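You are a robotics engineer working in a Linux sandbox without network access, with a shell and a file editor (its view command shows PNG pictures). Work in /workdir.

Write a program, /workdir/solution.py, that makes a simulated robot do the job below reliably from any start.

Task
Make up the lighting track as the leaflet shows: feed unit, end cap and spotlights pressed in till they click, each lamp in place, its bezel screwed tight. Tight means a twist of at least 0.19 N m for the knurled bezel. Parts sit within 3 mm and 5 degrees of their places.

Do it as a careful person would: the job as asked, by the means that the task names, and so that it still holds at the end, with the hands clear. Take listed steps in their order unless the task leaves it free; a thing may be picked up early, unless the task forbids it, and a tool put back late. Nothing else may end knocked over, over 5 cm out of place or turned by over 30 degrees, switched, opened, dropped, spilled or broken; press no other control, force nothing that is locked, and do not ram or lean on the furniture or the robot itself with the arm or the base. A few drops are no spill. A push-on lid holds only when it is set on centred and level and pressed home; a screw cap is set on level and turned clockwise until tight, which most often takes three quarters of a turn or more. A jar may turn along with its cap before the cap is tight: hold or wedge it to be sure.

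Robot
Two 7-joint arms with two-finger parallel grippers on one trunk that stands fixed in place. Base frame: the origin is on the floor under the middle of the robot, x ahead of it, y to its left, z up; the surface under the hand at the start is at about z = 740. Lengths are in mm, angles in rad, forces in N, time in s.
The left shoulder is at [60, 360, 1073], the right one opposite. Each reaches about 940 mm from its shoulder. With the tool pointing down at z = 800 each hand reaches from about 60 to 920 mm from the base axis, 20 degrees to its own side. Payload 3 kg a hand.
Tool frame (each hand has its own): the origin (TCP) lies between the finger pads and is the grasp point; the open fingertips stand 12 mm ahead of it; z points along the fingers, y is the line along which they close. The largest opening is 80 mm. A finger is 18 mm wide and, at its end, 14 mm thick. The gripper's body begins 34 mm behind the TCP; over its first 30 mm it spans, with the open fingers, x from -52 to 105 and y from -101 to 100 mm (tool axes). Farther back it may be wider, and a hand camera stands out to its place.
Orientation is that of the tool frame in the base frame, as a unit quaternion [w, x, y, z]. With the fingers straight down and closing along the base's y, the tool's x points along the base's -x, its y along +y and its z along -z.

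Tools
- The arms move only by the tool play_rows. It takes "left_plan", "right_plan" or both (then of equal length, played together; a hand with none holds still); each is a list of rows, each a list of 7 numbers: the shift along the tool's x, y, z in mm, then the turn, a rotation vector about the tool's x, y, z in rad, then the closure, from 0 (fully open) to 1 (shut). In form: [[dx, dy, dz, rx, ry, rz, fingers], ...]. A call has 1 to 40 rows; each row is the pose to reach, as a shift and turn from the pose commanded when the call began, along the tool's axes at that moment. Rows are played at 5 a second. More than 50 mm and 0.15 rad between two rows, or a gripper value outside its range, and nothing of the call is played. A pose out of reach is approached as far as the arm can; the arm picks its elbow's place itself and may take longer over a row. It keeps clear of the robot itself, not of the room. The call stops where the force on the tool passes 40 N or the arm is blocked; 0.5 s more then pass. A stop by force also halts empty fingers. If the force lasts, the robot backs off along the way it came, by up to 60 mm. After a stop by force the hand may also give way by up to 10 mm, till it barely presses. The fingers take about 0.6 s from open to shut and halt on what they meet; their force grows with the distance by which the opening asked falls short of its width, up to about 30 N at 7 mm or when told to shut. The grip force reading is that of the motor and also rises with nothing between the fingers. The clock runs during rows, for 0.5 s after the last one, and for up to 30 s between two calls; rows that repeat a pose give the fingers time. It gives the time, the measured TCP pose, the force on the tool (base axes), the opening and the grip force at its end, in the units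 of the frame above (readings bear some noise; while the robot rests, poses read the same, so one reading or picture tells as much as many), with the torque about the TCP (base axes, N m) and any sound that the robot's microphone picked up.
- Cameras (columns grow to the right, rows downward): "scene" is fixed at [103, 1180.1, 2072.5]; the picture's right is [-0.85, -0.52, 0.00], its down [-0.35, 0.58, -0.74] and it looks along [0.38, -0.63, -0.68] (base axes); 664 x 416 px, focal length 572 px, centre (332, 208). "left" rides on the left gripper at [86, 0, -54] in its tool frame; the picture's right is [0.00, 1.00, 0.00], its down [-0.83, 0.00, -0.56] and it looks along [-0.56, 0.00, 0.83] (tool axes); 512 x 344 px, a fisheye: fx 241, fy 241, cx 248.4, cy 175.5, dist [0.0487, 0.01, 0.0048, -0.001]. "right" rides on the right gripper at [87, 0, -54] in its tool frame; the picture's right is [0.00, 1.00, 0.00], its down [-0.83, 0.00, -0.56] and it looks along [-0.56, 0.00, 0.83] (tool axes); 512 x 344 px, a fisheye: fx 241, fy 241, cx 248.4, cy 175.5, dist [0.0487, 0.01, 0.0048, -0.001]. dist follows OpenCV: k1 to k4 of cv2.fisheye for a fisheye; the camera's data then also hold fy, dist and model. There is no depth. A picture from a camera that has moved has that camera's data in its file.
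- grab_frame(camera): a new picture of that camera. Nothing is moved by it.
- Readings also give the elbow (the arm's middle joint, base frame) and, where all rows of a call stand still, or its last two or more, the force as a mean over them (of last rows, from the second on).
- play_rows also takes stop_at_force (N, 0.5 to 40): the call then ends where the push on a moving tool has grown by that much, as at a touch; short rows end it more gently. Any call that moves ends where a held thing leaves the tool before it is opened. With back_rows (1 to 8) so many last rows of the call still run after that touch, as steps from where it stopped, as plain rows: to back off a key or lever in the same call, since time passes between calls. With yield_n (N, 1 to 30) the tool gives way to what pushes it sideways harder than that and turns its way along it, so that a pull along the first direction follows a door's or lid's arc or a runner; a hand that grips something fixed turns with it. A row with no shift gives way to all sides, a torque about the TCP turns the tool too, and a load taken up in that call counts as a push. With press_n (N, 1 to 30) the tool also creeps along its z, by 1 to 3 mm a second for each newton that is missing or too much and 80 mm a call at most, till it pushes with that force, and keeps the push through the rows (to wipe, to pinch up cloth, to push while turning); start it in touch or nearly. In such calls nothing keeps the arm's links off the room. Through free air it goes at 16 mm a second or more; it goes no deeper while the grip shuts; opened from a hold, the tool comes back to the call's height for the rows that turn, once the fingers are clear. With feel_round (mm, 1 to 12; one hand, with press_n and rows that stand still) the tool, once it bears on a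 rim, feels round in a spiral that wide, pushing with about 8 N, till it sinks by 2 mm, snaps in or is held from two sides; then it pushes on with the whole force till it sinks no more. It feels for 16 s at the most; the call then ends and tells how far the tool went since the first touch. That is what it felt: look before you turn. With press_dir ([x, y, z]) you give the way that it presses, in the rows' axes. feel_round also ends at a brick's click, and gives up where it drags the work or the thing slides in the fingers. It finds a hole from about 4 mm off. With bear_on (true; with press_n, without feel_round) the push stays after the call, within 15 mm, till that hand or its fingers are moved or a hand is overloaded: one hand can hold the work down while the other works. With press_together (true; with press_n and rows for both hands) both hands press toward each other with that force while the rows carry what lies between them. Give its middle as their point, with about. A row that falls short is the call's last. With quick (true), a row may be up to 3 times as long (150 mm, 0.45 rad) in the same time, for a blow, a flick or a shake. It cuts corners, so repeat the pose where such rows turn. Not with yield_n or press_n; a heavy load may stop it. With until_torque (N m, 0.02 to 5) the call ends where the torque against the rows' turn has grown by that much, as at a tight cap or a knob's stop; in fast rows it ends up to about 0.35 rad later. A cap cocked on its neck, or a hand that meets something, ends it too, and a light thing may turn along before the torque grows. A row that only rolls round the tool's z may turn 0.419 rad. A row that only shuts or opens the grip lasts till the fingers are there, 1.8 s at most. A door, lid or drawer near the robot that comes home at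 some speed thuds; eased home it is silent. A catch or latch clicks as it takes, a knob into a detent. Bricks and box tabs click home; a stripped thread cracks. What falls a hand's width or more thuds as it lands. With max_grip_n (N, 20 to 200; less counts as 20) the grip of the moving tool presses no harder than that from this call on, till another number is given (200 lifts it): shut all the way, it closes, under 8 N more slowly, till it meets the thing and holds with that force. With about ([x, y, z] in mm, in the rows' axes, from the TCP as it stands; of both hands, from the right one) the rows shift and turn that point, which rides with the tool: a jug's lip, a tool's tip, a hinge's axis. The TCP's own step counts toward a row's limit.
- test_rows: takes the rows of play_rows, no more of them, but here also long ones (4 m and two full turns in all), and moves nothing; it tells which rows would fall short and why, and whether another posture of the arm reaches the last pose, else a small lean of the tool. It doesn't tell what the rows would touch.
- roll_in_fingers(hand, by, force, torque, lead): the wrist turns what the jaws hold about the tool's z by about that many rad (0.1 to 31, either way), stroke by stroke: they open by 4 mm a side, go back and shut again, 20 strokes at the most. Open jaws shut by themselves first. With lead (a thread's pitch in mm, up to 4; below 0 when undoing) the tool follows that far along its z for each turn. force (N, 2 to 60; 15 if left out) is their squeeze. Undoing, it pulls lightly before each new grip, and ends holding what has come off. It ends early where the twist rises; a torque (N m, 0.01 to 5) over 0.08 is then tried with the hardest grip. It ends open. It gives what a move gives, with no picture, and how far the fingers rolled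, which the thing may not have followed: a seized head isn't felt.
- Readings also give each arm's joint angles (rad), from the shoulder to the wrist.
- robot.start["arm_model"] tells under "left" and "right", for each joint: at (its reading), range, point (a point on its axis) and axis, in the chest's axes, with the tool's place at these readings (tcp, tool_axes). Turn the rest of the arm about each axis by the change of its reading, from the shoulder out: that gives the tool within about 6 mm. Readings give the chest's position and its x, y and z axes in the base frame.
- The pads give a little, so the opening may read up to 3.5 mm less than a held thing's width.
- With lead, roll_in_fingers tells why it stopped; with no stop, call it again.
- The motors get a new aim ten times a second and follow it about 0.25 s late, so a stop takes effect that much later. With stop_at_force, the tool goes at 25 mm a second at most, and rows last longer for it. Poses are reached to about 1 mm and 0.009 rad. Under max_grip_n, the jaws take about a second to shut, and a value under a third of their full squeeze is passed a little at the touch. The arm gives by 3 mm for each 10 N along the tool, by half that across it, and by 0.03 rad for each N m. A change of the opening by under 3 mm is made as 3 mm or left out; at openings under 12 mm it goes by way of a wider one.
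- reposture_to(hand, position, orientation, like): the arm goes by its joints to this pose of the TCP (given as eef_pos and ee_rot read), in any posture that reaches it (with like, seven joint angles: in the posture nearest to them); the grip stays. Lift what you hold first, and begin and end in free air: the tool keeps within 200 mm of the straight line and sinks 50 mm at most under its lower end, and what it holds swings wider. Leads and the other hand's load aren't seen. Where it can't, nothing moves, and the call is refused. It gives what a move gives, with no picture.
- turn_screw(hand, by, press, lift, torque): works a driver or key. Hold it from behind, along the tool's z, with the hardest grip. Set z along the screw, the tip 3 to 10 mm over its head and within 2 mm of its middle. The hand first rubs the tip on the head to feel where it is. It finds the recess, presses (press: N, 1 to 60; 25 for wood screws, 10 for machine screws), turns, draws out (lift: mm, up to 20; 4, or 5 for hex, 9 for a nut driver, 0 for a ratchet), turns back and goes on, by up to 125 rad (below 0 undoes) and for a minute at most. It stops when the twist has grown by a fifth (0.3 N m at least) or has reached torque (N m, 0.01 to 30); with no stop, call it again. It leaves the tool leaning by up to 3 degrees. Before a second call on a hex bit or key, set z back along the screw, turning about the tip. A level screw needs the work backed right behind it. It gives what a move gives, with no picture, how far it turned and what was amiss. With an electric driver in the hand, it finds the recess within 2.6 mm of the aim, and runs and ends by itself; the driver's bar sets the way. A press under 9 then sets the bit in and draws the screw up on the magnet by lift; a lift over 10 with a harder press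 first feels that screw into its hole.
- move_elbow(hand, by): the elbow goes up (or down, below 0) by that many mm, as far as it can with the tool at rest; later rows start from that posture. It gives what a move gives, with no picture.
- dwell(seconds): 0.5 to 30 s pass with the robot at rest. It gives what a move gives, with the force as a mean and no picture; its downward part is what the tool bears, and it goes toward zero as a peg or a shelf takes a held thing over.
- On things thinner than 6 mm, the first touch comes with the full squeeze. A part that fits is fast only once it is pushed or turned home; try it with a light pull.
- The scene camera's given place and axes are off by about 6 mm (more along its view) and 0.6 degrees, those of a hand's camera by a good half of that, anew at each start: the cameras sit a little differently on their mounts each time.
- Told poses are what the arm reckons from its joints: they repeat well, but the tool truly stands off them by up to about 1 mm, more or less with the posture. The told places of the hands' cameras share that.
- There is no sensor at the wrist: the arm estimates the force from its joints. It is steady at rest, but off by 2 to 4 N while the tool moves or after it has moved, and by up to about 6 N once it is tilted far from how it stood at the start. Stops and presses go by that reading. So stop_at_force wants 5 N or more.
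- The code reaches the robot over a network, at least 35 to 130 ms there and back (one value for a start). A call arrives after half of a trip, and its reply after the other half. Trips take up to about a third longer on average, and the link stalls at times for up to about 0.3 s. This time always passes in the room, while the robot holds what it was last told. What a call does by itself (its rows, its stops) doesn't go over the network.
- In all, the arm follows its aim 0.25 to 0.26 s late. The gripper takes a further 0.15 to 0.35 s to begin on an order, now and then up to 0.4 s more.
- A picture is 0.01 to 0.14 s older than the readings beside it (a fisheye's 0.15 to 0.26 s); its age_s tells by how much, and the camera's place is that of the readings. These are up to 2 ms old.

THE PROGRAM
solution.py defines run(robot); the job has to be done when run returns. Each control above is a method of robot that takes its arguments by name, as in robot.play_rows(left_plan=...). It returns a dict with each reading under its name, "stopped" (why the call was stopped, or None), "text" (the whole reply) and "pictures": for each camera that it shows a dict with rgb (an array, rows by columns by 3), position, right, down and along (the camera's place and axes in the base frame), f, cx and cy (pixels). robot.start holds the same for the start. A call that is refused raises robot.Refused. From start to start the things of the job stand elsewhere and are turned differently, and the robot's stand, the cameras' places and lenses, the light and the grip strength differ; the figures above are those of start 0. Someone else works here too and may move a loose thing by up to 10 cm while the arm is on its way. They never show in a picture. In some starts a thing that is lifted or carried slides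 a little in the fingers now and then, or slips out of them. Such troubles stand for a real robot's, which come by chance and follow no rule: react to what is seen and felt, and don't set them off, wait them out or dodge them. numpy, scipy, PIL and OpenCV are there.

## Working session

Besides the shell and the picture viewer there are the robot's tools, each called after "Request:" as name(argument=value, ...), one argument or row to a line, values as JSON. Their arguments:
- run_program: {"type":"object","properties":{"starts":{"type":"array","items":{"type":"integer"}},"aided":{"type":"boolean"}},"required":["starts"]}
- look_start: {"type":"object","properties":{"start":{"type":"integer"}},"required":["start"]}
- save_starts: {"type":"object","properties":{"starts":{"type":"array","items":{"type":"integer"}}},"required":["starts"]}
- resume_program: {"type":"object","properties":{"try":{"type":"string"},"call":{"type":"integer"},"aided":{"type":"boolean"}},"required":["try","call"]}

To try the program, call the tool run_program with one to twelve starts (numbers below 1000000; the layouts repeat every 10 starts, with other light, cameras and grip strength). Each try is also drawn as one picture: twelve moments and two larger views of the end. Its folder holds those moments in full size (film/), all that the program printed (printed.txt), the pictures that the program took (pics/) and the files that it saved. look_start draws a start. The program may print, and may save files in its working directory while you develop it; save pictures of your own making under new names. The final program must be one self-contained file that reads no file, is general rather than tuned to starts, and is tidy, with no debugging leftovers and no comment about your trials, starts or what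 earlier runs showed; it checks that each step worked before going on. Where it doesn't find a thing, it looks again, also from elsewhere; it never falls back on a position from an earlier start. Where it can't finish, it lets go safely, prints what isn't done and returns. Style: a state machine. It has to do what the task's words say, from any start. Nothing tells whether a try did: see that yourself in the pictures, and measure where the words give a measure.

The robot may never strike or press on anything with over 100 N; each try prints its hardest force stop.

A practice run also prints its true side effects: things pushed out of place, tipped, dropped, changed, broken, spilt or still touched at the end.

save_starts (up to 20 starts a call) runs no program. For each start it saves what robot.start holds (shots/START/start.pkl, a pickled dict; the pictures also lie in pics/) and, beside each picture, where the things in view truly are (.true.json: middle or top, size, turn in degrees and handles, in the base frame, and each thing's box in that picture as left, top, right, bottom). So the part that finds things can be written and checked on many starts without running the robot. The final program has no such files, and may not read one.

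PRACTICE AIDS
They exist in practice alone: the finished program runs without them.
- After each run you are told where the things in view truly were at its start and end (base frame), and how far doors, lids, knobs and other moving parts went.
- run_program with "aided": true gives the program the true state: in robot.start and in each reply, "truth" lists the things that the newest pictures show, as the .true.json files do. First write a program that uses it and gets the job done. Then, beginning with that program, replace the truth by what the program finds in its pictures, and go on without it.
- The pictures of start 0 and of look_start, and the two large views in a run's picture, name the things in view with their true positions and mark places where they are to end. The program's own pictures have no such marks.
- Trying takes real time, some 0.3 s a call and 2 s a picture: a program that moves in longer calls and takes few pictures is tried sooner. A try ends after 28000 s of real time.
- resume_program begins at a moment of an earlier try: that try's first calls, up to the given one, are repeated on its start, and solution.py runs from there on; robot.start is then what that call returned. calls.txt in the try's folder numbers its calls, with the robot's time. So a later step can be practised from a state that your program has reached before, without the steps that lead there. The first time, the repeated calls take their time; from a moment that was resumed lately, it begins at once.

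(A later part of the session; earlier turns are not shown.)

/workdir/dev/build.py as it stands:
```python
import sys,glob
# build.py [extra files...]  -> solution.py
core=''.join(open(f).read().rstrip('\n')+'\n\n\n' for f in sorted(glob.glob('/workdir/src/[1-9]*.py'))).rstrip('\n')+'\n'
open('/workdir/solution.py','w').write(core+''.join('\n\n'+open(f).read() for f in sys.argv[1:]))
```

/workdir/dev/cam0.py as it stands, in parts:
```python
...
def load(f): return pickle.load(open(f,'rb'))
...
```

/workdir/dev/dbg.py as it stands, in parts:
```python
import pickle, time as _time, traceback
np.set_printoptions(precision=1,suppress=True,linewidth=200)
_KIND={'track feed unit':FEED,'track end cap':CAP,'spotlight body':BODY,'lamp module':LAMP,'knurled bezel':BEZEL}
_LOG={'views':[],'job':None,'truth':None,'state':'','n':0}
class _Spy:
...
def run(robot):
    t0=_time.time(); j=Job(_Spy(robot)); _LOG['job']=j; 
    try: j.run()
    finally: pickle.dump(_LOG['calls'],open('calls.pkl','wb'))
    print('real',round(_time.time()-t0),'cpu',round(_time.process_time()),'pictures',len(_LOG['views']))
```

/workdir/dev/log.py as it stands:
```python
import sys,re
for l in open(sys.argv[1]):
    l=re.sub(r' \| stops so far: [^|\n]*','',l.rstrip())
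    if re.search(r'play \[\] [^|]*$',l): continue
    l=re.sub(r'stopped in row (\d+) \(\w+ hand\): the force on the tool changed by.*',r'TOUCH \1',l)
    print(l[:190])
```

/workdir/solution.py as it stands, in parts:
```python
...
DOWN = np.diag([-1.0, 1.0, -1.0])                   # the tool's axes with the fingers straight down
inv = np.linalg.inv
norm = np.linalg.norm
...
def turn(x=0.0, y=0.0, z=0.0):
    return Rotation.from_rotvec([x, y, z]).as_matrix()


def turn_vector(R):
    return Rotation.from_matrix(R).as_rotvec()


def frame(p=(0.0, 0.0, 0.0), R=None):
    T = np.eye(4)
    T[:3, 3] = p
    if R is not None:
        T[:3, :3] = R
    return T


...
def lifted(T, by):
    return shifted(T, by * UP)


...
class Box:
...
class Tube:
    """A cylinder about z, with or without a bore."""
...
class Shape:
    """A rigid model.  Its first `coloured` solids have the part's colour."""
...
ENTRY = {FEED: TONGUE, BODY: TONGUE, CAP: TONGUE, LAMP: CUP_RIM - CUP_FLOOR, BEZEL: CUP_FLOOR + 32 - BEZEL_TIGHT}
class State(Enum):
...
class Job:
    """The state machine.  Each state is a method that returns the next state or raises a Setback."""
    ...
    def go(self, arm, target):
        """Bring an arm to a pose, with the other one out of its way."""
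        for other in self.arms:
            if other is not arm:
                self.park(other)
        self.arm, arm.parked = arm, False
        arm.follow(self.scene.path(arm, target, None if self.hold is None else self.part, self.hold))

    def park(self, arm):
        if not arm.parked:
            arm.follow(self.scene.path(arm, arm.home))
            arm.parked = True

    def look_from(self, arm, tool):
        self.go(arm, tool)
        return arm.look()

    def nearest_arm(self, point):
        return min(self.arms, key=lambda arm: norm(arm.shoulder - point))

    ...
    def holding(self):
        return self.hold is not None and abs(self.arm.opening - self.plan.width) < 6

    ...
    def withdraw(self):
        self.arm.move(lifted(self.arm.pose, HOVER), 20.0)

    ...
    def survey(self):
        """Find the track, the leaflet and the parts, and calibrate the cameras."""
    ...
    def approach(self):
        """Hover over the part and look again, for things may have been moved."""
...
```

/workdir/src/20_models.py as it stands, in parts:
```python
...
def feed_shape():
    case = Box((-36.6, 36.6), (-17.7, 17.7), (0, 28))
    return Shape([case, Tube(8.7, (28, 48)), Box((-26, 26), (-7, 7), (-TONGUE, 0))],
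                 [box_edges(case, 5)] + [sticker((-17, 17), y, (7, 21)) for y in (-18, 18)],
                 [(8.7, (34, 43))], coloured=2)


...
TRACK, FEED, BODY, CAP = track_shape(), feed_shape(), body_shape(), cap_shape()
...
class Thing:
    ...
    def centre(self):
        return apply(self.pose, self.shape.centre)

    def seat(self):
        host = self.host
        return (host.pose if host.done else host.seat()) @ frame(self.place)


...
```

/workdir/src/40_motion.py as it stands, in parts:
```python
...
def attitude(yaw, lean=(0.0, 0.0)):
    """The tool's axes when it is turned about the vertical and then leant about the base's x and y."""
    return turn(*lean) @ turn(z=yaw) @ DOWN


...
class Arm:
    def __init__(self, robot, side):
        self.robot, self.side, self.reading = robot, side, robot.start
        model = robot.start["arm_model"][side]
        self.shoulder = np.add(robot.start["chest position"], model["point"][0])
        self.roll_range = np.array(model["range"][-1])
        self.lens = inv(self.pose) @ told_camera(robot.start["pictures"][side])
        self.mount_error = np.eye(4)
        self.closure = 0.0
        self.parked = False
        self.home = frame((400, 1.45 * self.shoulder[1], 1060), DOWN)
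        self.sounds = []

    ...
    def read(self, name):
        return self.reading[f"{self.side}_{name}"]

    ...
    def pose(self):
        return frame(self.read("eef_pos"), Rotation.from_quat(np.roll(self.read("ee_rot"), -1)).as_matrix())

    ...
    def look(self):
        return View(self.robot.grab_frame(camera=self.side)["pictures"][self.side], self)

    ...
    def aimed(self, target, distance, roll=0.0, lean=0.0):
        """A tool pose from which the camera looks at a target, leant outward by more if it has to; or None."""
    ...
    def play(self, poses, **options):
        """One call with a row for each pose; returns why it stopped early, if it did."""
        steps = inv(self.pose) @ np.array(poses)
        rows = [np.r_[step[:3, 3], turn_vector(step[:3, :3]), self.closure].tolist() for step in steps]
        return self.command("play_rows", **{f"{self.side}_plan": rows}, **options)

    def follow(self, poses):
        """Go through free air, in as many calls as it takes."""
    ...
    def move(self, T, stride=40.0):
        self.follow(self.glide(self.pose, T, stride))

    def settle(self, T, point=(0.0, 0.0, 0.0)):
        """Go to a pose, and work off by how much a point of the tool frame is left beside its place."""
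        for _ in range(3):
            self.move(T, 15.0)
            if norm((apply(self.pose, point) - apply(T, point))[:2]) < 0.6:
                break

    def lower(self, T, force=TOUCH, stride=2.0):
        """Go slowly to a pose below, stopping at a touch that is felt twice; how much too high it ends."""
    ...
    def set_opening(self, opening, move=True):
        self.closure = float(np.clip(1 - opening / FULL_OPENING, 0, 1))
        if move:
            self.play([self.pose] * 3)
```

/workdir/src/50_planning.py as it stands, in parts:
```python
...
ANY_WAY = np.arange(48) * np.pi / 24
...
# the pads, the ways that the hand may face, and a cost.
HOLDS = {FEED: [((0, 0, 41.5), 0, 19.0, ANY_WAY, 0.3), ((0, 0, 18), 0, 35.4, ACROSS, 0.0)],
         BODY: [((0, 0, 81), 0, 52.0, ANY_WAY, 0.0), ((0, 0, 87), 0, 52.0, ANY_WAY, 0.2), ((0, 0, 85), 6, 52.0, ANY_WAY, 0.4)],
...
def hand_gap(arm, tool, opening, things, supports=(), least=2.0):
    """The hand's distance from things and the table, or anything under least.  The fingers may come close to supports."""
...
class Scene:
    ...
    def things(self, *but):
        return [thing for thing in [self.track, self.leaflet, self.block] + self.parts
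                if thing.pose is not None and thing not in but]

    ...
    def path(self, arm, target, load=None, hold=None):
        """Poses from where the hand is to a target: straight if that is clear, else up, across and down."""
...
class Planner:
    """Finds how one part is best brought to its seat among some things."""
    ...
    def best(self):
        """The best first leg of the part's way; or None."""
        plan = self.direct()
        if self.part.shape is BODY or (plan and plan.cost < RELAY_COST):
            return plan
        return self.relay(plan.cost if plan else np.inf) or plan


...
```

```bash
cd /workdir; python3 - <<'E'
import re
p='src/40_motion.py'; s=open(p).read()
s=s.replace('''self.roll_range = np.array(model["range"][-1])''','''self.roll_range = np.sort(np.sign(model["axis"][-1][2]) * np.array(model["range"][-1]))''')
open(p,'w').write(s)
p='src/20_models.py'; s=open(p).read()
s=s.replace('''case = Box((-36.6, 36.6), (-17.7, 17.7), (0, 28))
    return Shape([case, Tube(8.7, (28, 48)),''','''case = Box((-36.6, 36.6), (-17.7, 17.7), (0, 29))
    return Shape([case, Tube(8.7, (29, 48)),''')
open(p,'w').write(s)
p='src/50_planning.py'; s=open(p).read()
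s=s.replace("((0, 0, 41.5), 0, 19.0, ANY_WAY, 0.3)","((0, 0, 45), 0, 19.0, ANY_WAY, 0.3)")
open(p,'w').write(s)
p='dev/dbg.py'; s=open(p).read()
s=s.replace("import pickle, time as _time, traceback\n","import pickle, time as _time, traceback, os, builtins\n_START=int((__import__('re').findall(r'start(\\d+)',os.getcwd()) or [-1])[-1]); _F=open('log.txt','w')\ndef print(*a,**k): builtins.print(*a,**k,file=_F,flush=True)\n")
s=s.replace("    finally: pickle.dump","    except Exception: print(traceback.format_exc()); raise\n    finally: builtins.print(os.getcwd(),'undone',[p.name for p in j.scene.parts if not p.done],'setbacks',{p.name:p.setbacks for p in j.scene.parts if p.setbacks}); pickle.dump")
open(p,'w').write(s)
E
cat > dev/exp7.py <<'E'
_run=run
def _exp(j,robot):
    j.survey(); arm=j.arms[0]; S=j.scene
    print('cwd',os.getcwd())
    def rows(poses):
        return [np.r_[s[:3,3],turn_vector(s[:3,:3]),0].tolist() for s in inv(arm.pose)@np.array(poses)]
    for name,poses in (('ok',[frame((600,300,900),DOWN),frame((600,300,800),attitude(0.5,(0.8,0)))]),
                       ('far',[frame((600,300,900),DOWN),frame((1000,300,800),DOWN),frame((600,300,900),DOWN)]),
                       ('roll',[frame((600,300,900),attitude(a)) for a in (0,1,2,3,2,1,0)]),
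                       ('roll-',[frame((600,300,900),attitude(a)) for a in (0,-1,-2,-3,-3.5,-4,-3)])):
        t=_time.time(); r=robot.test_rows(left_plan=rows(poses)); print(name,round(_time.time()-t,2),{k:v for k,v in r.items()})
    for w in (80,35,10):
        arm.set_opening(w,move=False); j.go(arm,frame((540,300,790),DOWN)); arm.lower(frame((540,300,745),DOWN),6,1.0); print('table touch',w,arm.opening,arm.pose[2,3],arm.read('wrist_force')); j.withdraw()
    part=S.parts[0]; j.part=part; j.plan=Planner(S,j.arms,part,S.things(part)).best(); j.approach(); j.approach()
    arm.set_opening(35,move=False)
    for az in np.radians(np.arange(0,180,7.5)):
        T=min((part.pose@frame((0,0,44),turn(z=az+f)@DOWN) for f in (0,np.pi)),key=lambda T:abs(arm.roll(T)))
        if hand_gap(arm,T,35,S.things(part),[S.block])<3: continue
        j.go(arm,lifted(T,90)); arm.move(lifted(T,20)); h=arm.lower(lifted(T,-4),6,1.0); out=[f'touch {44-4+h:.1f}']
        for z in (0,2,4,7,10):
            arm.set_opening(35); arm.settle(lifted(T,z)); arm.set_opening(0); out.append(f'z{arm.pose[2,3]-part.pose[2,3]:.1f}:{arm.opening}')
        print('az',round(np.degrees(az),1),*out); arm.set_opening(35); arm.move(lifted(T,90))
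    j.go(arm,arm.home)
_rng=np.random.default_rng(_START if _START>=0 else None)
def _record(j):
    part,arm=j.part,j.arm; j.hold=None; at=arm.pose[:3,3]; _LOG['state']='drop0'
    arm.set_opening(80); arm.play([arm.pose]*10); first=arm.look().n
    _LOG['state']='drop1'; arm.move(lifted(arm.pose,max(40,1010-arm.pose[2,3]))); arm.look()
    def truth():
        L=[t for t in _LOG['truth'] if _KIND.get(t['name']) is part.shape]
        return [t for t in L if all(o.pose is None or norm(o.centre()-t['centre'])>16 for o in j.scene.parts if o is not part and o.shape is part.shape)]
    L=truth()
    if not L:
        j.park(arm); _LOG['truth']=arm.robot._r.grab_frame(camera='scene')['truth']; L=truth()
    part.done=True
    if not L: print('DROP',part.name,'from',at,'LOST'); return State.CHOOSE
    t=min(L,key=lambda t:norm(np.array(t['centre'])[:2]-at[:2])); c=np.array(t['centre'])
    print('DROP',part.name,'from',at,'to',c,'tilt',t['tilt'],'yaw',t['yaw'],'foot',t['foot_top_z'],'views',first)
    part.pose=frame(c-part.shape.centre); _LOG['state']='drop2'
    if c[2]>700:
        arm=j.nearest_arm(c)
        for roll,lean in ((0,-0.45),(1.5,0),(-1.5,0),(0,0.25)):
            T=arm.aimed(c,230,roll,lean)
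            if T is not None:
                try: j.look_from(arm,T)
                except Setback as e: print('   no view',e)
    return State.CHOOSE
_carry=Job.carry
def _carry2(j):
    plan=j.plan
    if _MODE==2 and not j.part.shape.round or (_MODE==2 and j.part.shape.round and not all(p.done for p in j.scene.parts if p.shape is BODY)):
        try: return _carry(j)
        except Setback:
            if j.holding(): raise
            print('NATURAL'); return _record(j)
    poses=j.scene.path(plan.arm,lifted(plan.goal@plan.grip,ENTRY[j.part.shape]+20 if plan.final else 45),j.part,j.hold)
    n=int(_rng.integers(min(4,len(poses)),len(poses)+1))
    try: plan.arm.follow(poses[:n])
    except Setback: print('NATURAL')
    return _record(j)
def run(robot):
    global _MODE
    _MODE=1 if _rng.random()<0.6 else 2
    if abs(robot.start['left_eef_pos'][0]-_EXP[0])<0.15 and abs(robot.start['left_eef_pos'][1]-_EXP[1])<0.15:
        j=Job(_Spy(robot)); _LOG['job']=j; return _exp(j,robot)
    if _MODE==1:
        Thing.seat=lambda s:(s.host.pose if s.host.host is None else s.host.seat())@frame(s.place)
        globals()['early_plan']=lambda *a:None
    print('mode',_MODE); Job.carry=_carry2; _run(robot)
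E
python3 - <<'E'
import pickle
for n in (10,20,30): print(pickle.load(open(f'/workdir/shots/{n}/start.pkl','rb'))['left_eef_pos'])
p=pickle.load(open('/workdir/shots/30/start.pkl','rb'))['left_eef_pos']
open('/workdir/dev/exp7.py','a').write(f'_EXP={list(p)}\n')
E
python3 dev/build.py dev/dbg.py dev/exp7.py; python3 -m py_compile solution.py
```

```text
[661.6, 122.9, 1028.7]
[562.2, 144.8, 1040.4]
[550.2, 155.1, 1082.1]
```

Request:
run_program(
  starts=[30,31,32,33,34,35,36,37,38,39,40,41],
  aided=true,
)

```text
start 30: the program ran to its end; ended at 211 s after 98 calls; force stops 0; side effects: none; picture: runs/015_start30/film.png
truly, at the start (base frame, mm): lamp module middle [658.0, -232.0, 756.0], turned -94.0 degrees; lamp module middle [677.0, -299.0, 756.0], turned -120.0 degrees; lamp module middle [612.0, -39.0, 756.0], turned -120.0 degrees; track feed unit middle [815.0, 389.0, 778.0], turned -90.0 degrees; track end cap middle [697.0, -73.0, 754.0], turned -115.0 degrees; spotlight body middle [901.0, 485.0, 806.0], turned -90.0 degrees; knurled bezel middle [786.0, -325.0, 754.0], turned -93.0 degrees; spotlight body middle [815.0, 485.0, 806.0], turned -90.0 degrees; knurled bezel middle [758.0, -174.0, 754.0], turned -96.0 degrees; spotlight body middle [901.0, 389.0, 806.0], turned -90.0 degrees; knurled bezel middle [877.0, 16.0, 754.0], turned -73.0 degrees
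truly, at the end (base frame, mm): lamp module middle [658.0, -232.0, 756.0], turned -94.0 degrees; lamp module middle [677.0, -299.0, 756.0], turned -120.0 degrees; lamp module middle [612.0, -39.0, 756.0], turned -120.0 degrees; track feed unit middle [814.0, 390.0, 778.0], turned -89.0 degrees; track end cap middle [697.0, -73.0, 754.0], turned -115.0 degrees; spotlight body middle [901.0, 485.0, 806.0], turned -90.0 degrees; knurled bezel middle [786.0, -325.0, 754.0], turned -93.0 degrees; spotlight body middle [815.0, 485.0, 806.0], turned -90.0 degrees; knurled bezel middle [758.0, -174.0, 754.0], turned -96.0 degrees; spotlight body middle [901.0, 389.0, 806.0], turned -90.0 degrees; knurled bezel middle [877.0, 16.0, 754.0], turned -73.0 degrees

start 31: the program ran to its end; ended at 555 s after 230 calls; force stops 0; side effects: none; picture: runs/015_start31/film.png
truly, at the start (base frame, mm): lamp module middle [594.0, -140.0, 756.0], turned -64.0 degrees; lamp module middle [701.0, -229.0, 756.0], turned -83.0 degrees; lamp module middle [675.0, -68.0, 756.0], turned -63.0 degrees; track feed unit middle [684.0, 442.0, 778.0], turned -70.0 degrees; track end cap middle [841.0, -5.0, 754.0], turned -113.0 degrees; spotlight body middle [731.0, 562.0, 806.0], turned -70.0 degrees; knurled bezel middle [728.0, -318.0, 754.0], turned -88.0 degrees; spotlight body middle [651.0, 532.0, 806.0], turned -70.0 degrees; knurled bezel middle [703.0, -146.0, 754.0], turned -74.0 degrees; spotlight body middle [765.0, 472.0, 806.0], turned -70.0 degrees; knurled bezel middle [808.0, -136.0, 754.0], turned -75.0 degrees; slotted block middle [708.0, 502.0, 751.0], turned -70.0 degrees
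truly, at the end (base frame, mm): lamp module middle [658.0, 19.0, 756.0], turned -53.0 degrees; lamp module middle [565.0, -188.0, 756.0], turned -96.0 degrees; lamp module middle [675.0, -68.0, 756.0], turned -63.0 degrees; track feed unit middle [725.0, 305.0, 792.0], turned -89.0 degrees; track end cap middle [725.0, -40.0, 774.0], turned -90.0 degrees; spotlight body middle [725.0, 215.0, 820.0], turned -90.0 degrees; knurled bezel middle [722.0, -300.0, 754.0], turned -86.0 degrees; spotlight body middle [725.0, 125.0, 820.0], turned -90.0 degrees; knurled bezel middle [592.0, -82.0, 754.0], turned -83.0 degrees; spotlight body middle [725.0, 35.0, 820.0], turned -90.0 degrees; knurled bezel middle [832.0, -33.0, 754.0], turned 88.0 degrees; slotted block middle [708.0, 502.0, 751.0], turned -70.0 degrees
/workdir/runs/015_start31 undone [] setbacks {}

start 32: the program ran to its end; ended at 605 s after 258 calls; force stops 0; side effects: none; picture: runs/015_start32/film.png
truly, at the start (base frame, mm): lamp module middle [599.0, -76.0, 756.0], turned -105.0 degrees; lamp module middle [661.0, -252.0, 756.0], turned -56.0 degrees; lamp module middle [700.0, -108.0, 756.0], turned -71.0 degrees; track feed unit middle [750.0, 460.0, 778.0], turned -120.0 degrees; track end cap middle [807.0, 42.0, 754.0], turned -103.0 degrees; spotlight body middle [872.0, 500.0, 806.0], turned -120.0 degrees; knurled bezel middle [818.0, -285.0, 754.0], turned -116.0 degrees; spotlight body middle [798.0, 543.0, 806.0], turned -120.0 degrees; knurled bezel middle [807.0, -197.0, 754.0], turned -107.0 degrees; spotlight body middle [824.0, 417.0, 806.0], turned -120.0 degrees; knurled bezel middle [801.0, -80.0, 754.0], turned -90.0 degrees; slotted block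 middle [811.0, 480.0, 751.0], turned -120.0 degrees
truly, at the end (base frame, mm): lamp module middle [636.0, 8.0, 756.0], turned -96.0 degrees; lamp module middle [622.0, -149.0, 756.0], turned -42.0 degrees; lamp module middle [718.0, 16.0, 792.0], turned -71.0 degrees; track feed unit middle [894.0, 286.0, 758.0], turned -109.0 degrees; track end cap middle [729.0, -34.0, 790.0], turned -91.0 degrees; spotlight body middle [849.0, 461.0, 822.0], turned -120.0 degrees; knurled bezel middle [727.0, -135.0, 754.0], turned -90.0 degrees; spotlight body middle [823.0, 292.0, 766.0], turned -164.0 degrees; knurled bezel middle [560.0, 153.0, 754.0], turned -78.0 degrees; spotlight body middle [790.0, 242.0, 791.0], turned -98.0 degrees; knurled bezel middle [496.0, -63.0, 754.0], turned -61.0 degrees
/workdir/runs/015_start32 undone [] setbacks {}

start 33: the program ran to its end; ended at 619 s after 258 calls; force stops 0; side effects: none; picture: runs/015_start33/film.png
truly, at the start (base frame, mm): lamp module middle [647.0, -26.0, 756.0], turned -82.0 degrees; lamp module middle [667.0, -141.0, 756.0], turned -62.0 degrees; lamp module middle [725.0, -48.0, 756.0], turned -76.0 degrees; track feed unit middle [681.0, 528.0, 778.0], turned -53.0 degrees; track end cap middle [809.0, 130.0, 754.0], turned -83.0 degrees; spotlight body middle [692.0, 657.0, 806.0], turned -53.0 degrees; knurled bezel middle [808.0, -204.0, 754.0], turned -79.0 degrees; spotlight body middle [623.0, 605.0, 806.0], turned -53.0 degrees; knurled bezel middle [803.0, -100.0, 754.0], turned -59.0 degrees; spotlight body middle [750.0, 580.0, 806.0], turned -53.0 degrees; knurled bezel middle [817.0, -5.0, 754.0], turned -88.0 degrees
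truly, at the end (base frame, mm): lamp module middle [647.0, -15.0, 756.0], turned -82.0 degrees; lamp module middle [519.0, 61.0, 759.0], turned -91.0 degrees; lamp module middle [719.0, 14.0, 756.0], turned -72.0 degrees; track feed unit middle [720.0, 537.0, 780.0], turned -63.0 degrees; track end cap middle [832.0, 80.0, 754.0], turned -139.0 degrees; spotlight body middle [646.0, 806.0, 766.0], turned 180.0 degrees; knurled bezel middle [767.0, -194.0, 754.0], turned -76.0 degrees; spotlight body middle [813.0, 219.0, 766.0], turned -94.0 degrees; knurled bezel middle [724.0, 14.0, 761.0], turned -87.0 degrees; spotlight body middle [725.0, 135.0, 821.0], turned -90.0 degrees; knurled bezel middle [584.0, 227.0, 754.0], turned -49.0 degrees; slotted block middle [687.0, 593.0, 751.0], turned -53.0 degrees
/workdir/runs/015_start33 undone [] setbacks {}

start 34: the program ran to its end; ended at 585 s after 263 calls; force stops 0; side effects: none; picture: runs/015_start34/film.png
truly, at the start (base frame, mm): lamp module middle [615.0, -78.0, 756.0], turned -121.0 degrees; lamp module middle [651.0, -288.0, 756.0], turned -58.0 degrees; lamp module middle [713.0, -145.0, 756.0], turned -112.0 degrees; track feed unit middle [742.0, 447.0, 778.0], turned -119.0 degrees; track end cap middle [671.0, -2.0, 754.0], turned -87.0 degrees; spotlight body middle [864.0, 488.0, 806.0], turned -119.0 degrees; knurled bezel middle [773.0, -267.0, 754.0], turned -91.0 degrees; spotlight body middle [789.0, 531.0, 806.0], turned -119.0 degrees; knurled bezel middle [805.0, -181.0, 754.0], turned -94.0 degrees; spotlight body middle [817.0, 405.0, 806.0], turned -119.0 degrees; knurled bezel middle [809.0, -102.0, 754.0], turned -103.0 degrees; leaflet middle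 [1021.0, 65.0, 873.0], turned -109.0 degrees
truly, at the end (base frame, mm): lamp module middle [537.0, 154.0, 759.0], turned -90.0 degrees; lamp module middle [614.0, -244.0, 756.0], turned -55.0 degrees; lamp module middle [713.0, -130.0, 756.0], turned -112.0 degrees; track feed unit middle [740.0, 425.0, 794.0], turned -110.0 degrees; track end cap middle [728.0, -40.0, 781.0], turned -91.0 degrees; spotlight body middle [864.0, 490.0, 806.0], turned -120.0 degrees; knurled bezel middle [728.0, -211.0, 754.0], turned -92.0 degrees; spotlight body middle [788.0, 531.0, 806.0], turned -120.0 degrees; knurled bezel middle [572.0, -35.0, 754.0], turned -95.0 degrees; spotlight body middle [869.0, 243.0, 766.0], turned -161.0 degrees; knurled bezel middle [795.0, -104.0, 754.0], turned -102.0 degrees
/workdir/runs/015_start34 undone [] setbacks {'pink lamp': 1}

start 35: the program ran to its end; ended at 579 s after 252 calls; force stops 0; side effects: none; picture: runs/015_start35/film.png
truly, at the start (base frame, mm): lamp module middle [666.0, -199.0, 756.0], turned -71.0 degrees; lamp module middle [731.0, -237.0, 756.0], turned -101.0 degrees; lamp module middle [623.0, -106.0, 756.0], turned -127.0 degrees; track feed unit middle [616.0, 475.0, 778.0], turned -106.0 degrees; track end cap middle [814.0, 90.0, 754.0], turned -82.0 degrees; spotlight body middle [724.0, 545.0, 806.0], turned -106.0 degrees; knurled bezel middle [840.0, -265.0, 754.0], turned -87.0 degrees; spotlight body middle [642.0, 568.0, 806.0], turned -106.0 degrees; knurled bezel middle [804.0, -187.0, 754.0], turned -97.0 degrees; spotlight body middle [698.0, 452.0, 806.0], turned -106.0 degrees; knurled bezel middle [815.0, -88.0, 754.0], turned -70.0 degrees
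truly, at the end (base frame, mm): lamp module middle [660.0, -200.0, 756.0], turned -70.0 degrees; lamp module middle [735.0, -223.0, 756.0], turned -100.0 degrees; lamp module middle [722.0, 36.0, 792.0], turned -112.0 degrees; track feed unit middle [725.0, 304.0, 793.0], turned -91.0 degrees; track end cap middle [807.0, 103.0, 758.0], turned 38.0 degrees; spotlight body middle [725.0, 215.0, 821.0], turned -90.0 degrees; knurled bezel middle [841.0, -257.0, 754.0], turned -86.0 degrees; spotlight body middle [725.0, 123.0, 826.0], turned -90.0 degrees; knurled bezel middle [636.0, -103.0, 754.0], turned -117.0 degrees; spotlight body middle [764.0, 396.0, 767.0], turned -105.0 degrees; knurled bezel middle [709.0, -71.0, 768.0], turned 5.0 degrees; slotted block middle [670.0, 510.0, 751.0], turned -106.0 degrees
/workdir/runs/015_start35 undone [] setbacks {}

start 36: the program ran to its end; ended at 594 s after 248 calls; force stops 0; side effects: lt feed on the floor; picture: runs/015_start36/film.png
truly, at the start (base frame, mm): lamp module middle [645.0, 10.0, 756.0], turned -118.0 degrees; lamp module middle [666.0, -77.0, 756.0], turned -74.0 degrees; lamp module middle [586.0, 95.0, 756.0], turned -86.0 degrees; track feed unit middle [567.0, 597.0, 778.0], turned -123.0 degrees; track end cap middle [676.0, 127.0, 754.0], turned -68.0 degrees; spotlight body middle [692.0, 631.0, 806.0], turned -123.0 degrees; knurled bezel middle [802.0, -107.0, 754.0], turned -107.0 degrees; spotlight body middle [620.0, 678.0, 806.0], turned -123.0 degrees; knurled bezel middle [743.0, -12.0, 754.0], turned -58.0 degrees; spotlight body middle [639.0, 550.0, 806.0], turned -123.0 degrees; knurled bezel middle [904.0, 197.0, 754.0], turned -115.0 degrees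; slotted block middle [629.0, 614.0, 751.0], turned -123.0 degrees
truly, at the end (base frame, mm): lamp module middle [673.0, 290.0, 758.0], turned 20.0 degrees; lamp module middle [739.0, 79.0, 759.0], turned -58.0 degrees; lamp module middle [732.0, 223.0, 792.0], turned -75.0 degrees; track feed unit middle [500.0, 661.0, 18.0], turned -14.0 degrees; track end cap middle [676.0, 59.0, 754.0], turned -75.0 degrees; spotlight body middle [583.0, 432.0, 766.0], turned 70.0 degrees; knurled bezel middle [665.0, 38.0, 768.0], turned -98.0 degrees; spotlight body middle [725.0, 325.0, 821.0], turned -90.0 degrees; knurled bezel middle [823.0, 240.0, 754.0], turned 165.0 degrees; spotlight body middle [563.0, 313.0, 766.0], turned -88.0 degrees; knurled bezel middle [540.0, 139.0, 754.0], turned 24.0 degrees; slotted block middle [629.0, 614.0, 751.0], turned -123.0 degrees
/workdir/runs/015_start36 undone [] setbacks {}

start 37: the program ran to its end; ended at 605 s after 259 calls; force stops 0; side effects: none; picture: runs/015_start37/film.png
truly, at the start (base frame, mm): lamp module middle [607.0, -138.0, 756.0], turned -53.0 degrees; lamp module middle [601.0, -281.0, 756.0], turned -68.0 degrees; lamp module middle [681.0, -122.0, 756.0], turned -66.0 degrees; track feed unit middle [822.0, 433.0, 778.0], turned -105.0 degrees; track end cap middle [823.0, 5.0, 754.0], turned -103.0 degrees; spotlight body middle [931.0, 503.0, 806.0], turned -105.0 degrees; knurled bezel middle [799.0, -312.0, 754.0], turned -71.0 degrees; spotlight body middle [848.0, 526.0, 806.0], turned -105.0 degrees; knurled bezel middle [757.0, -213.0, 754.0], turned -71.0 degrees; spotlight body middle [905.0, 410.0, 806.0], turned -105.0 degrees; knurled bezel middle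 [767.0, -92.0, 754.0], turned -78.0 degrees
truly, at the end (base frame, mm): lamp module middle [623.0, 77.0, 756.0], turned -144.0 degrees; lamp module middle [589.0, -228.0, 756.0], turned -65.0 degrees; lamp module middle [665.0, -259.0, 759.0], turned 109.0 degrees; track feed unit middle [725.0, 305.0, 792.0], turned -89.0 degrees; track end cap middle [725.0, -40.0, 774.0], turned -90.0 degrees; spotlight body middle [725.0, 215.0, 820.0], turned -89.0 degrees; knurled bezel middle [565.0, 189.0, 754.0], turned -28.0 degrees; spotlight body middle [725.0, 125.0, 820.0], turned -90.0 degrees; knurled bezel middle [559.0, -57.0, 754.0], turned -56.0 degrees; spotlight body middle [725.0, 35.0, 820.0], turned -90.0 degrees; knurled bezel middle [767.0, -91.0, 754.0], turned -78.0 degrees
/workdir/runs/015_start37 undone [] setbacks {'end cap': 3}

start 38: the program ran to its end; ended at 589 s after 259 calls; force stops 0; side effects: none; picture: runs/015_start38/film.png
truly, at the start (base frame, mm): lamp module middle [685.0, -201.0, 756.0], turned -66.0 degrees; lamp module middle [658.0, -278.0, 756.0], turned -70.0 degrees; lamp module middle [610.0, -134.0, 756.0], turned -73.0 degrees; track feed unit middle [727.0, 411.0, 778.0], turned -111.0 degrees; track end cap middle [830.0, 89.0, 754.0], turned -115.0 degrees; spotlight body middle [842.0, 470.0, 806.0], turned -111.0 degrees; knurled bezel middle [911.0, -151.0, 754.0], turned -127.0 degrees; spotlight body middle [761.0, 501.0, 806.0], turned -111.0 degrees; knurled bezel middle [798.0, -221.0, 754.0], turned -85.0 degrees; spotlight body middle [807.0, 380.0, 806.0], turned -111.0 degrees; knurled bezel middle [794.0, -100.0, 754.0], turned -64.0 degrees
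truly, at the end (base frame, mm): lamp module middle [683.0, -193.0, 756.0], turned -71.0 degrees; lamp module middle [550.0, -110.0, 756.0], turned -56.0 degrees; lamp module middle [676.0, -39.0, 756.0], turned -64.0 degrees; track feed unit middle [675.0, 447.0, 770.0], turned 117.0 degrees; track end cap middle [858.0, -7.0, 754.0], turned 177.0 degrees; spotlight body middle [853.0, 223.0, 766.0], turned -172.0 degrees; knurled bezel middle [624.0, 425.0, 768.0], turned -84.0 degrees; spotlight body middle [779.0, 453.0, 793.0], turned 75.0 degrees; knurled bezel middle [796.0, -219.0, 754.0], turned -85.0 degrees; spotlight body middle [736.0, 78.0, 836.0], turned -93.0 degrees; knurled bezel middle [795.0, -103.0, 754.0], turned -64.0 degrees
/workdir/runs/015_start38 undone [] setbacks {}

start 39: the program ran to its end; ended at 641 s after 260 calls; force stops 0; side effects: none; picture: runs/015_start39/film.png
truly, at the start (base frame, mm): lamp module middle [694.0, -201.0, 756.0], turned -115.0 degrees; lamp module middle [614.0, -170.0, 756.0], turned -80.0 degrees; lamp module middle [586.0, -102.0, 756.0], turned -76.0 degrees; track feed unit middle [819.0, 336.0, 778.0], turned -59.0 degrees; track end cap middle [819.0, 120.0, 754.0], turned -109.0 degrees; spotlight body middle [844.0, 463.0, 806.0], turned -59.0 degrees; knurled bezel middle [881.0, -234.0, 754.0], turned -115.0 degrees; spotlight body middle [770.0, 419.0, 806.0], turned -59.0 degrees; knurled bezel middle [767.0, -237.0, 754.0], turned -88.0 degrees; spotlight body middle [893.0, 380.0, 806.0], turned -59.0 degrees; knurled bezel middle [776.0, -128.0, 754.0], turned -90.0 degrees
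truly, at the end (base frame, mm): lamp module middle [744.0, -165.0, 759.0], turned -148.0 degrees; lamp module middle [597.0, -42.0, 756.0], turned -37.0 degrees; lamp module middle [722.0, 31.0, 792.0], turned -94.0 degrees; track feed unit middle [774.0, 295.0, 773.0], turned -99.0 degrees; track end cap middle [770.0, 46.0, 755.0], turned -109.0 degrees; spotlight body middle [900.0, 495.0, 772.0], turned -59.0 degrees; knurled bezel middle [577.0, 177.0, 754.0], turned -55.0 degrees; spotlight body middle [611.0, -151.0, 766.0], turned -47.0 degrees; knurled bezel middle [458.0, 88.0, 754.0], turned -161.0 degrees; spotlight body middle [866.0, 148.0, 766.0], turned 39.0 degrees; knurled bezel middle [791.0, -84.0, 754.0], turned -167.0 degrees
/workdir/runs/015_start39 undone [] setbacks {}

start 40: the program ran to its end; ended at 578 s after 240 calls; force stops 0; side effects: none; picture: runs/015_start40/film.png
truly, at the start (base frame, mm): lamp module middle [658.0, -232.0, 756.0], turned -94.0 degrees; lamp module middle [677.0, -299.0, 756.0], turned -120.0 degrees; lamp module middle [612.0, -39.0, 756.0], turned -120.0 degrees; track feed unit middle [815.0, 389.0, 778.0], turned -90.0 degrees; track end cap middle [697.0, -73.0, 754.0], turned -115.0 degrees; spotlight body middle [901.0, 485.0, 806.0], turned -90.0 degrees; knurled bezel middle [786.0, -325.0, 754.0], turned -93.0 degrees; spotlight body middle [815.0, 485.0, 806.0], turned -90.0 degrees; knurled bezel middle [758.0, -174.0, 754.0], turned -96.0 degrees; spotlight body middle [901.0, 389.0, 806.0], turned -90.0 degrees; knurled bezel middle [877.0, 16.0, 754.0], turned -73.0 degrees
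truly, at the end (base frame, mm): lamp module middle [576.0, -87.0, 756.0], turned -78.0 degrees; lamp module middle [545.0, -163.0, 756.0], turned -80.0 degrees; lamp module middle [613.0, -40.0, 756.0], turned -119.0 degrees; track feed unit middle [725.0, 305.0, 792.0], turned -89.0 degrees; track end cap middle [725.0, -40.0, 774.0], turned -90.0 degrees; spotlight body middle [725.0, 215.0, 820.0], turned -90.0 degrees; knurled bezel middle [775.0, -320.0, 754.0], turned -93.0 degrees; spotlight body middle [725.0, 125.0, 820.0], turned -90.0 degrees; knurled bezel middle [756.0, -211.0, 768.0], turned 177.0 degrees; spotlight body middle [725.0, 35.0, 820.0], turned -90.0 degrees; knurled bezel middle [717.0, 23.0, 888.0], turned 81.0 degrees
/workdir/runs/015_start40 undone [] setbacks {}

start 41: the program ran to its end; ended at 137 s after 59 calls; force stops 0; side effects: none; picture: runs/015_start41/film.png
truly, at the start (base frame, mm): lamp module middle [594.0, -140.0, 756.0], turned -64.0 degrees; lamp module middle [701.0, -229.0, 756.0], turned -83.0 degrees; lamp module middle [675.0, -68.0, 756.0], turned -63.0 degrees; track feed unit middle [684.0, 442.0, 778.0], turned -70.0 degrees; track end cap middle [841.0, -5.0, 754.0], turned -113.0 degrees; spotlight body middle [731.0, 562.0, 806.0], turned -70.0 degrees; knurled bezel middle [728.0, -318.0, 754.0], turned -88.0 degrees; spotlight body middle [651.0, 532.0, 806.0], turned -70.0 degrees; knurled bezel middle [703.0, -146.0, 754.0], turned -74.0 degrees; spotlight body middle [765.0, 472.0, 806.0], turned -70.0 degrees; knurled bezel middle [808.0, -136.0, 754.0], turned -75.0 degrees
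truly, at the end (base frame, mm): lamp module middle [594.0, -140.0, 756.0], turned -64.0 degrees; lamp module middle [701.0, -229.0, 756.0], turned -83.0 degrees; lamp module middle [675.0, -68.0, 756.0], turned -63.0 degrees; track feed unit middle [682.0, 443.0, 794.0], turned -55.0 degrees; track end cap middle [841.0, -5.0, 754.0], turned -113.0 degrees; spotlight body middle [731.0, 562.0, 806.0], turned -70.0 degrees; knurled bezel middle [728.0, -318.0, 754.0], turned -88.0 degrees; spotlight body middle [651.0, 532.0, 806.0], turned -70.0 degrees; knurled bezel middle [703.0, -146.0, 754.0], turned -74.0 degrees; spotlight body middle [765.0, 472.0, 806.0], turned -70.0 degrees; knurled bezel middle [808.0, -136.0, 754.0], turned -75.0 degrees; slotted block middle [708.0, 502.0, 751.0], turned -70.0 degrees
/workdir/runs/015_start41 undone ['feed unit', 'end cap', 'black spotlight', 'white spotlight', 'gold spotlight', 'orange lamp', 'pink lamp', 'green lamp', 'black bezel', 'white bezel', 'gold bezel'] setbacks {'feed unit': 6}
```

```bash
cd /workdir; python3 dev/log.py runs/015_start30/log.txt | grep -v "fit cal\|^    #" | head -40; grep -a "^ok\|^far\|^roll" runs/015_start30/log.txt | cut -c1-900; grep -h "DROP\|NATURAL" runs/015_start*/log.txt | sed 's/DROP //; s/ spotlight/ body/; s/\.[0-9]*//g; s/foot//; s/views/v/; s/  */ /g' | sort -k2,2 -s | awk '{print}' | grep -v "tilt 0 " | cut -c1-100; grep -h "DROP" runs/015_start*/log.txt | grep "tilt 0 " | awk '{print $3}' | sort | uniq -c; grep -c NATURAL runs/015_start*/log.txt
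```

```text
  survey #0
cwd /workdir/runs/015_start30
ok 0.63 {'stopped': None, 'text': 'every row is in reach', 'every row is in reach': '', 'truth': [{'name': 'lamp module', 'centre': [658.0, -232.0, 756.0], 'size': [38.0, 38.0, 32.0], 'yaw':
far 1.16 {'stopped': None, 'text': 'left hand would fall short: row 2, 3 (row 2: the arm is stretched; short by 141.0 mm and 0.0 rad; another posture of the arm reaches the last pose)', 'lef
roll 0.48 {'stopped': None, 'text': 'every row is in reach', 'every row is in reach': '', 'truth': [{'name': 'lamp module', 'centre': [658.0, -232.0, 756.0], 'size': [38.0, 38.0, 32.0], 'yaw
roll- 0.27 {'stopped': None, 'text': 'every row is in reach', 'every row is in reach': '', 'truth': [{'name': 'lamp module', 'centre': [658.0, -232.0, 756.0], 'size': [38.0, 38.0, 32.0], 'ya
table touch 80 80.0 752.2 [-1.5, 3.0, -0.8]
table touch 35 34.8 752.3 [-1.3, 1.3, 0.0]
table touch 10 9.6 752.3 [-0.8, 2.2, -0.1]
APPROACH feed unit #42 t130.2 left seat at[816.2 392.4 761.8] c0.67 z45 w19.0 tilt0.08 roll0.7
    judge feed unit v13 q0.82 d[-1.5 -1.1 -0.9] err[-0.3  2.3 -1.1] yaw-0.9 tilt0.0/0
    judge white spotlight v13 q0.60 d[-1.1 -0.6  0. ] err[-0.1  1.5  0. ] yaw-0.3 tilt0.0/0
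    find white spotlight v13 True [814.9 486.5 762.1] err[-0.1  1.5  0.1] yaw-0.0 tilt0.0/0
APPROACH feed unit #44 t133.4 left seat at[814.7 391.3 760.9] c0.67 z45 w19.0 tilt0.08 roll0.7
    judge feed unit v14 q0.85 d[ 0.2 -0.1 -0.8] err[-0.1  2.1 -1.9] yaw-0.6 tilt0.0/0
    judge white spotlight v14 q0.57 d[-0.  -0.2  0.1] err[-0.1  1.3  0.2] yaw-0.0 tilt0.0/0
    find white spotlight v14 True [814.9 486.4 762.1] err[-0.1  1.4  0.1] yaw-0.1 tilt0.0/0
az 127.5 touch 44.2 z44.3:17.8 z45.4:17.6 z48.5:17.6 z50.6:16.2 z54.1:15.2
az 135.0 touch 44.0 z44.3:18.8 z46.1:18.6 z48.1:18.6 z50.3:16.4 z54.4:15.0
ok 0.63 {'stopped': None, 'text': 'every row is in reach', 'every row is in reach': '', 'truth': [{'name': 'lamp module', 'centre': [658.0, -232.0, 756.0], 'size': [38.0, 38.0, 32.0], 'yaw': -94.0, 'tilt': 0, 'foot_top_z': [740.0, 772.0]}, {'name': 'lamp module', 'centre': [677.0, -299.0, 756.0], 'size': [38.0, 38.0, 32.0], 'yaw': -120.0, 'tilt': 0, 'foot_top_z': [740.0, 772.0]}, {'name': 'lamp module', 'centre': [612.0, -39.0, 756.0], 'size': [38.0, 38.0, 32.0], 'yaw': -120.0, 'tilt': 0, 'foot_top_z': [740.0, 772.0]}, {'name': 'track feed unit', 'centre': [815.0, 389.0, 778.0], 'size': [74.0, 36.0, 64.0], 'yaw': -90.0, 'tilt': 0, 'foot_top_z': [746.0, 810.0]}, {'name': 'track end cap', 'centre': [697.0, -73.0, 754.0], 'size': [31.0, 36.0, 28.0], 'yaw': -115.0, 'tilt': 0, 'foot_top_z': [740.0, 768.0]}, {'name': 'spotlight body', 'centre': [901.0, 485.0, 806.0], 'size': [66.0, 52.0, 120.0
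far 1.16 {'stopped': None, 'text': 'left hand would fall short: row 2, 3 (row 2: the arm is stretched; short by 141.0 mm and 0.0 rad; another posture of the arm reaches the last pose)', 'left hand would fall short': 'row 2, 3 (row 2: the arm is stretched; short by 141.0 mm and 0.0 rad; another posture of the arm reaches the last pose)', 'truth': [{'name': 'lamp module', 'centre': [658.0, -232.0, 756.0], 'size': [38.0, 38.0, 32.0], 'yaw': -94.0, 'tilt': 0, 'foot_top_z': [740.0, 772.0]}, {'name': 'lamp module', 'centre': [677.0, -299.0, 756.0], 'size': [38.0, 38.0, 32.0], 'yaw': -120.0, 'tilt': 0, 'foot_top_z': [740.0, 772.0]}, {'name': 'lamp module', 'centre': [612.0, -39.0, 756.0], 'size': [38.0, 38.0, 32.0], 'yaw': -120.0, 'tilt': 0, 'foot_top_z': [740.0, 772.0]}, {'name': 'track feed unit', 'centre': [815.0, 389.0, 778.0], 'size': [74.0, 36.0, 64.0], 'yaw': -90.0, 'tilt': 0, 'foot_top_
roll 0.48 {'stopped': None, 'text': 'every row is in reach', 'every row is in reach': '', 'truth': [{'name': 'lamp module', 'centre': [658.0, -232.0, 756.0], 'size': [38.0, 38.0, 32.0], 'yaw': -94.0, 'tilt': 0, 'foot_top_z': [740.0, 772.0]}, {'name': 'lamp module', 'centre': [677.0, -299.0, 756.0], 'size': [38.0, 38.0, 32.0], 'yaw': -120.0, 'tilt': 0, 'foot_top_z': [740.0, 772.0]}, {'name': 'lamp module', 'centre': [612.0, -39.0, 756.0], 'size': [38.0, 38.0, 32.0], 'yaw': -120.0, 'tilt': 0, 'foot_top_z': [740.0, 772.0]}, {'name': 'track feed unit', 'centre': [815.0, 389.0, 778.0], 'size': [74.0, 36.0, 64.0], 'yaw': -90.0, 'tilt': 0, 'foot_top_z': [746.0, 810.0]}, {'name': 'track end cap', 'centre': [697.0, -73.0, 754.0], 'size': [31.0, 36.0, 28.0], 'yaw': -115.0, 'tilt': 0, 'foot_top_z': [740.0, 768.0]}, {'name': 'spotlight body', 'centre': [901.0, 485.0, 806.0], 'size': [66.0, 52.0, 120
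roll- 0.27 {'stopped': None, 'text': 'every row is in reach', 'every row is in reach': '', 'truth': [{'name': 'lamp module', 'centre': [658.0, -232.0, 756.0], 'size': [38.0, 38.0, 32.0], 'yaw': -94.0, 'tilt': 0, 'foot_top_z': [740.0, 772.0]}, {'name': 'lamp module', 'centre': [677.0, -299.0, 756.0], 'size': [38.0, 38.0, 32.0], 'yaw': -120.0, 'tilt': 0, 'foot_top_z': [740.0, 772.0]}, {'name': 'lamp module', 'centre': [612.0, -39.0, 756.0], 'size': [38.0, 38.0, 32.0], 'yaw': -120.0, 'tilt': 0, 'foot_top_z': [740.0, 772.0]}, {'name': 'track feed unit', 'centre': [815.0, 389.0, 778.0], 'size': [74.0, 36.0, 64.0], 'yaw': -90.0, 'tilt': 0, 'foot_top_z': [746.0, 810.0]}, {'name': 'track end cap', 'centre': [697.0, -73.0, 754.0], 'size': [31.0, 36.0, 28.0], 'yaw': -115.0, 'tilt': 0, 'foot_top_z': [740.0, 768.0]}, {'name': 'spotlight body', 'centre': [901.0, 485.0, 806.0], 'size': [66.0, 52.0, 12
NATURAL
NATURAL
gold bezel from [740 2 926] to [832 -33 754] tilt 180 yaw 88 [740, 769] v 50
gold bezel from [727 -47 813] to [709 -71 768] tilt 90 yaw 5 [729, 807] v 84
white bezel from [732 170 880] to [823 240 754] tilt 180 yaw 165 [740, 769] v 66
black bezel from [648 37 812] to [665 38 768] tilt 36 yaw -98 [735, 802] v 73
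black bezel from [663 6 907] to [624 425 768] tilt 90 yaw -84 [735, 800] v 85
gold bezel from [754 -57 866] to [791 -84 754] tilt 180 yaw -167 [740, 769] v 70
white bezel from [552 81 813] to [458 88 754] tilt 180 yaw -161 [740, 769] v 77
gold bezel from [724 33 937] to [717 23 888] tilt 33 yaw 81 [856, 919] v 52
white bezel from [ 758 -174 862] to [ 756 -211 768] tilt 90 yaw 177 [739, 798] v 66
white body from [767 361 972] to [812 287 766] tilt 90 yaw 170 [731, 801] v 28
gold body from [790 281 942] to [790 242 791] tilt 45 yaw -98 [724, 858] v 35
white body from [721 235 897] to [813 219 766] tilt 90 yaw -94 [730, 802] v 28
black body from [700 569 941] to [646 806 766] tilt 90 yaw 180 [734, 798] v 42
gold body from [798 325 896] to [869 243 766] tilt 90 yaw -161 [732, 800] v 35
white body from [723 124 908] to [725 123 826] tilt 13 yaw -90 [760, 892] v 28
gold body from [ 700 410 1002] to [764 396 767] tilt 92 yaw -105 [740, 795] v 42
black body from [710 509 972] to [583 432 766] tilt 90 yaw 70 [733, 799] v 24
gold body from [709 286 897] to [563 313 766] tilt 90 yaw -88 [731, 801] v 31
white body from [747 357 958] to [779 453 793] tilt 96 yaw 75 [754, 831] v 29
black body from [777 329 956] to [853 223 766] tilt 90 yaw -172 [735, 797] v 43
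white body from [724 127 926] to [ 620 -161 766] tilt 90 yaw -47 [730, 802] v 28
black body from [842 459 926] to [900 495 772] tilt 98 yaw -59 [738, 806] v 35
gold body from [845 283 912] to [866 148 766] tilt 90 yaw 39 [733, 800] v 42
end cap from [747 78 826 ] to [832 80 754] tilt 180 yaw -139 [740, 768] v 21
end cap from [725 -39 825] to [728 -40 781] tilt 22 yaw -91 [760, 802] v 21
end cap from [753 -0 824] to [807 103 758] tilt 90 yaw 38 [740, 776] v 21
end cap from [708 149 825 ] to [675 57 754] tilt 180 yaw -74 [740, 768] v 17
end cap from [803 55 824] to [858 -7 754] tilt 180 yaw 177 [740, 768] v 22
end cap from [757 16 824 ] to [770 46 755] tilt 90 yaw -109 [740, 771] v 21
pink lamp from [697 57 923] to [519 61 759] tilt 90 yaw -91 [732, 786] v 63
orange lamp from [702 153 909] to [537 154 759] tilt 90 yaw -90 [738, 780] v 49
pink lamp from [684 54 878] to [739 79 759] tilt 90 yaw -58 [738, 780] v 45
orange lamp from [704 309 928] to [673 290 758] tilt 174 yaw 20 [739, 777] v 59
orange lamp from [680 77 926] to [623 77 756] tilt 180 yaw -144 [740, 772] v 34
green lamp from [715 -5 923] to [ 665 -259 759] tilt 90 yaw 109 [736, 783] v 41
orange lamp from [ 656 -130 881] to [ 744 -165 759] tilt 90 yaw -148 [736, 781] v 49
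feed unit from [726 304 862] to [813 300 758] tilt 90 yaw -127 [740, 776] v 14
feed unit from [699 478 860] to [720 537 780] tilt 90 yaw -63 [762, 798] v 14
feed unit from [564 499 937] to [500 661 18] tilt 90 yaw -14 [0, 36] v 14
feed unit from [726 357 861] to [675 447 770] tilt 78 yaw 117 [737, 803] v 14
feed unit from [789 326 860] to [774 295 773] tilt 71 yaw -98 [735, 812] v 14
     21 bezel
      1 cap
     23 lamp
      7 spotlight
      2 unit
runs/015_start30/log.txt:0
runs/015_start31/log.txt:0
runs/015_start32/log.txt:0
runs/015_start33/log.txt:0
runs/015_start34/log.txt:0
runs/015_start35/log.txt:0
runs/015_start36/log.txt:1
runs/015_start37/log.txt:0
runs/015_start38/log.txt:1
runs/015_start39/log.txt:0
runs/015_start40/log.txt:0
runs/015_start41/log.txt:0
```

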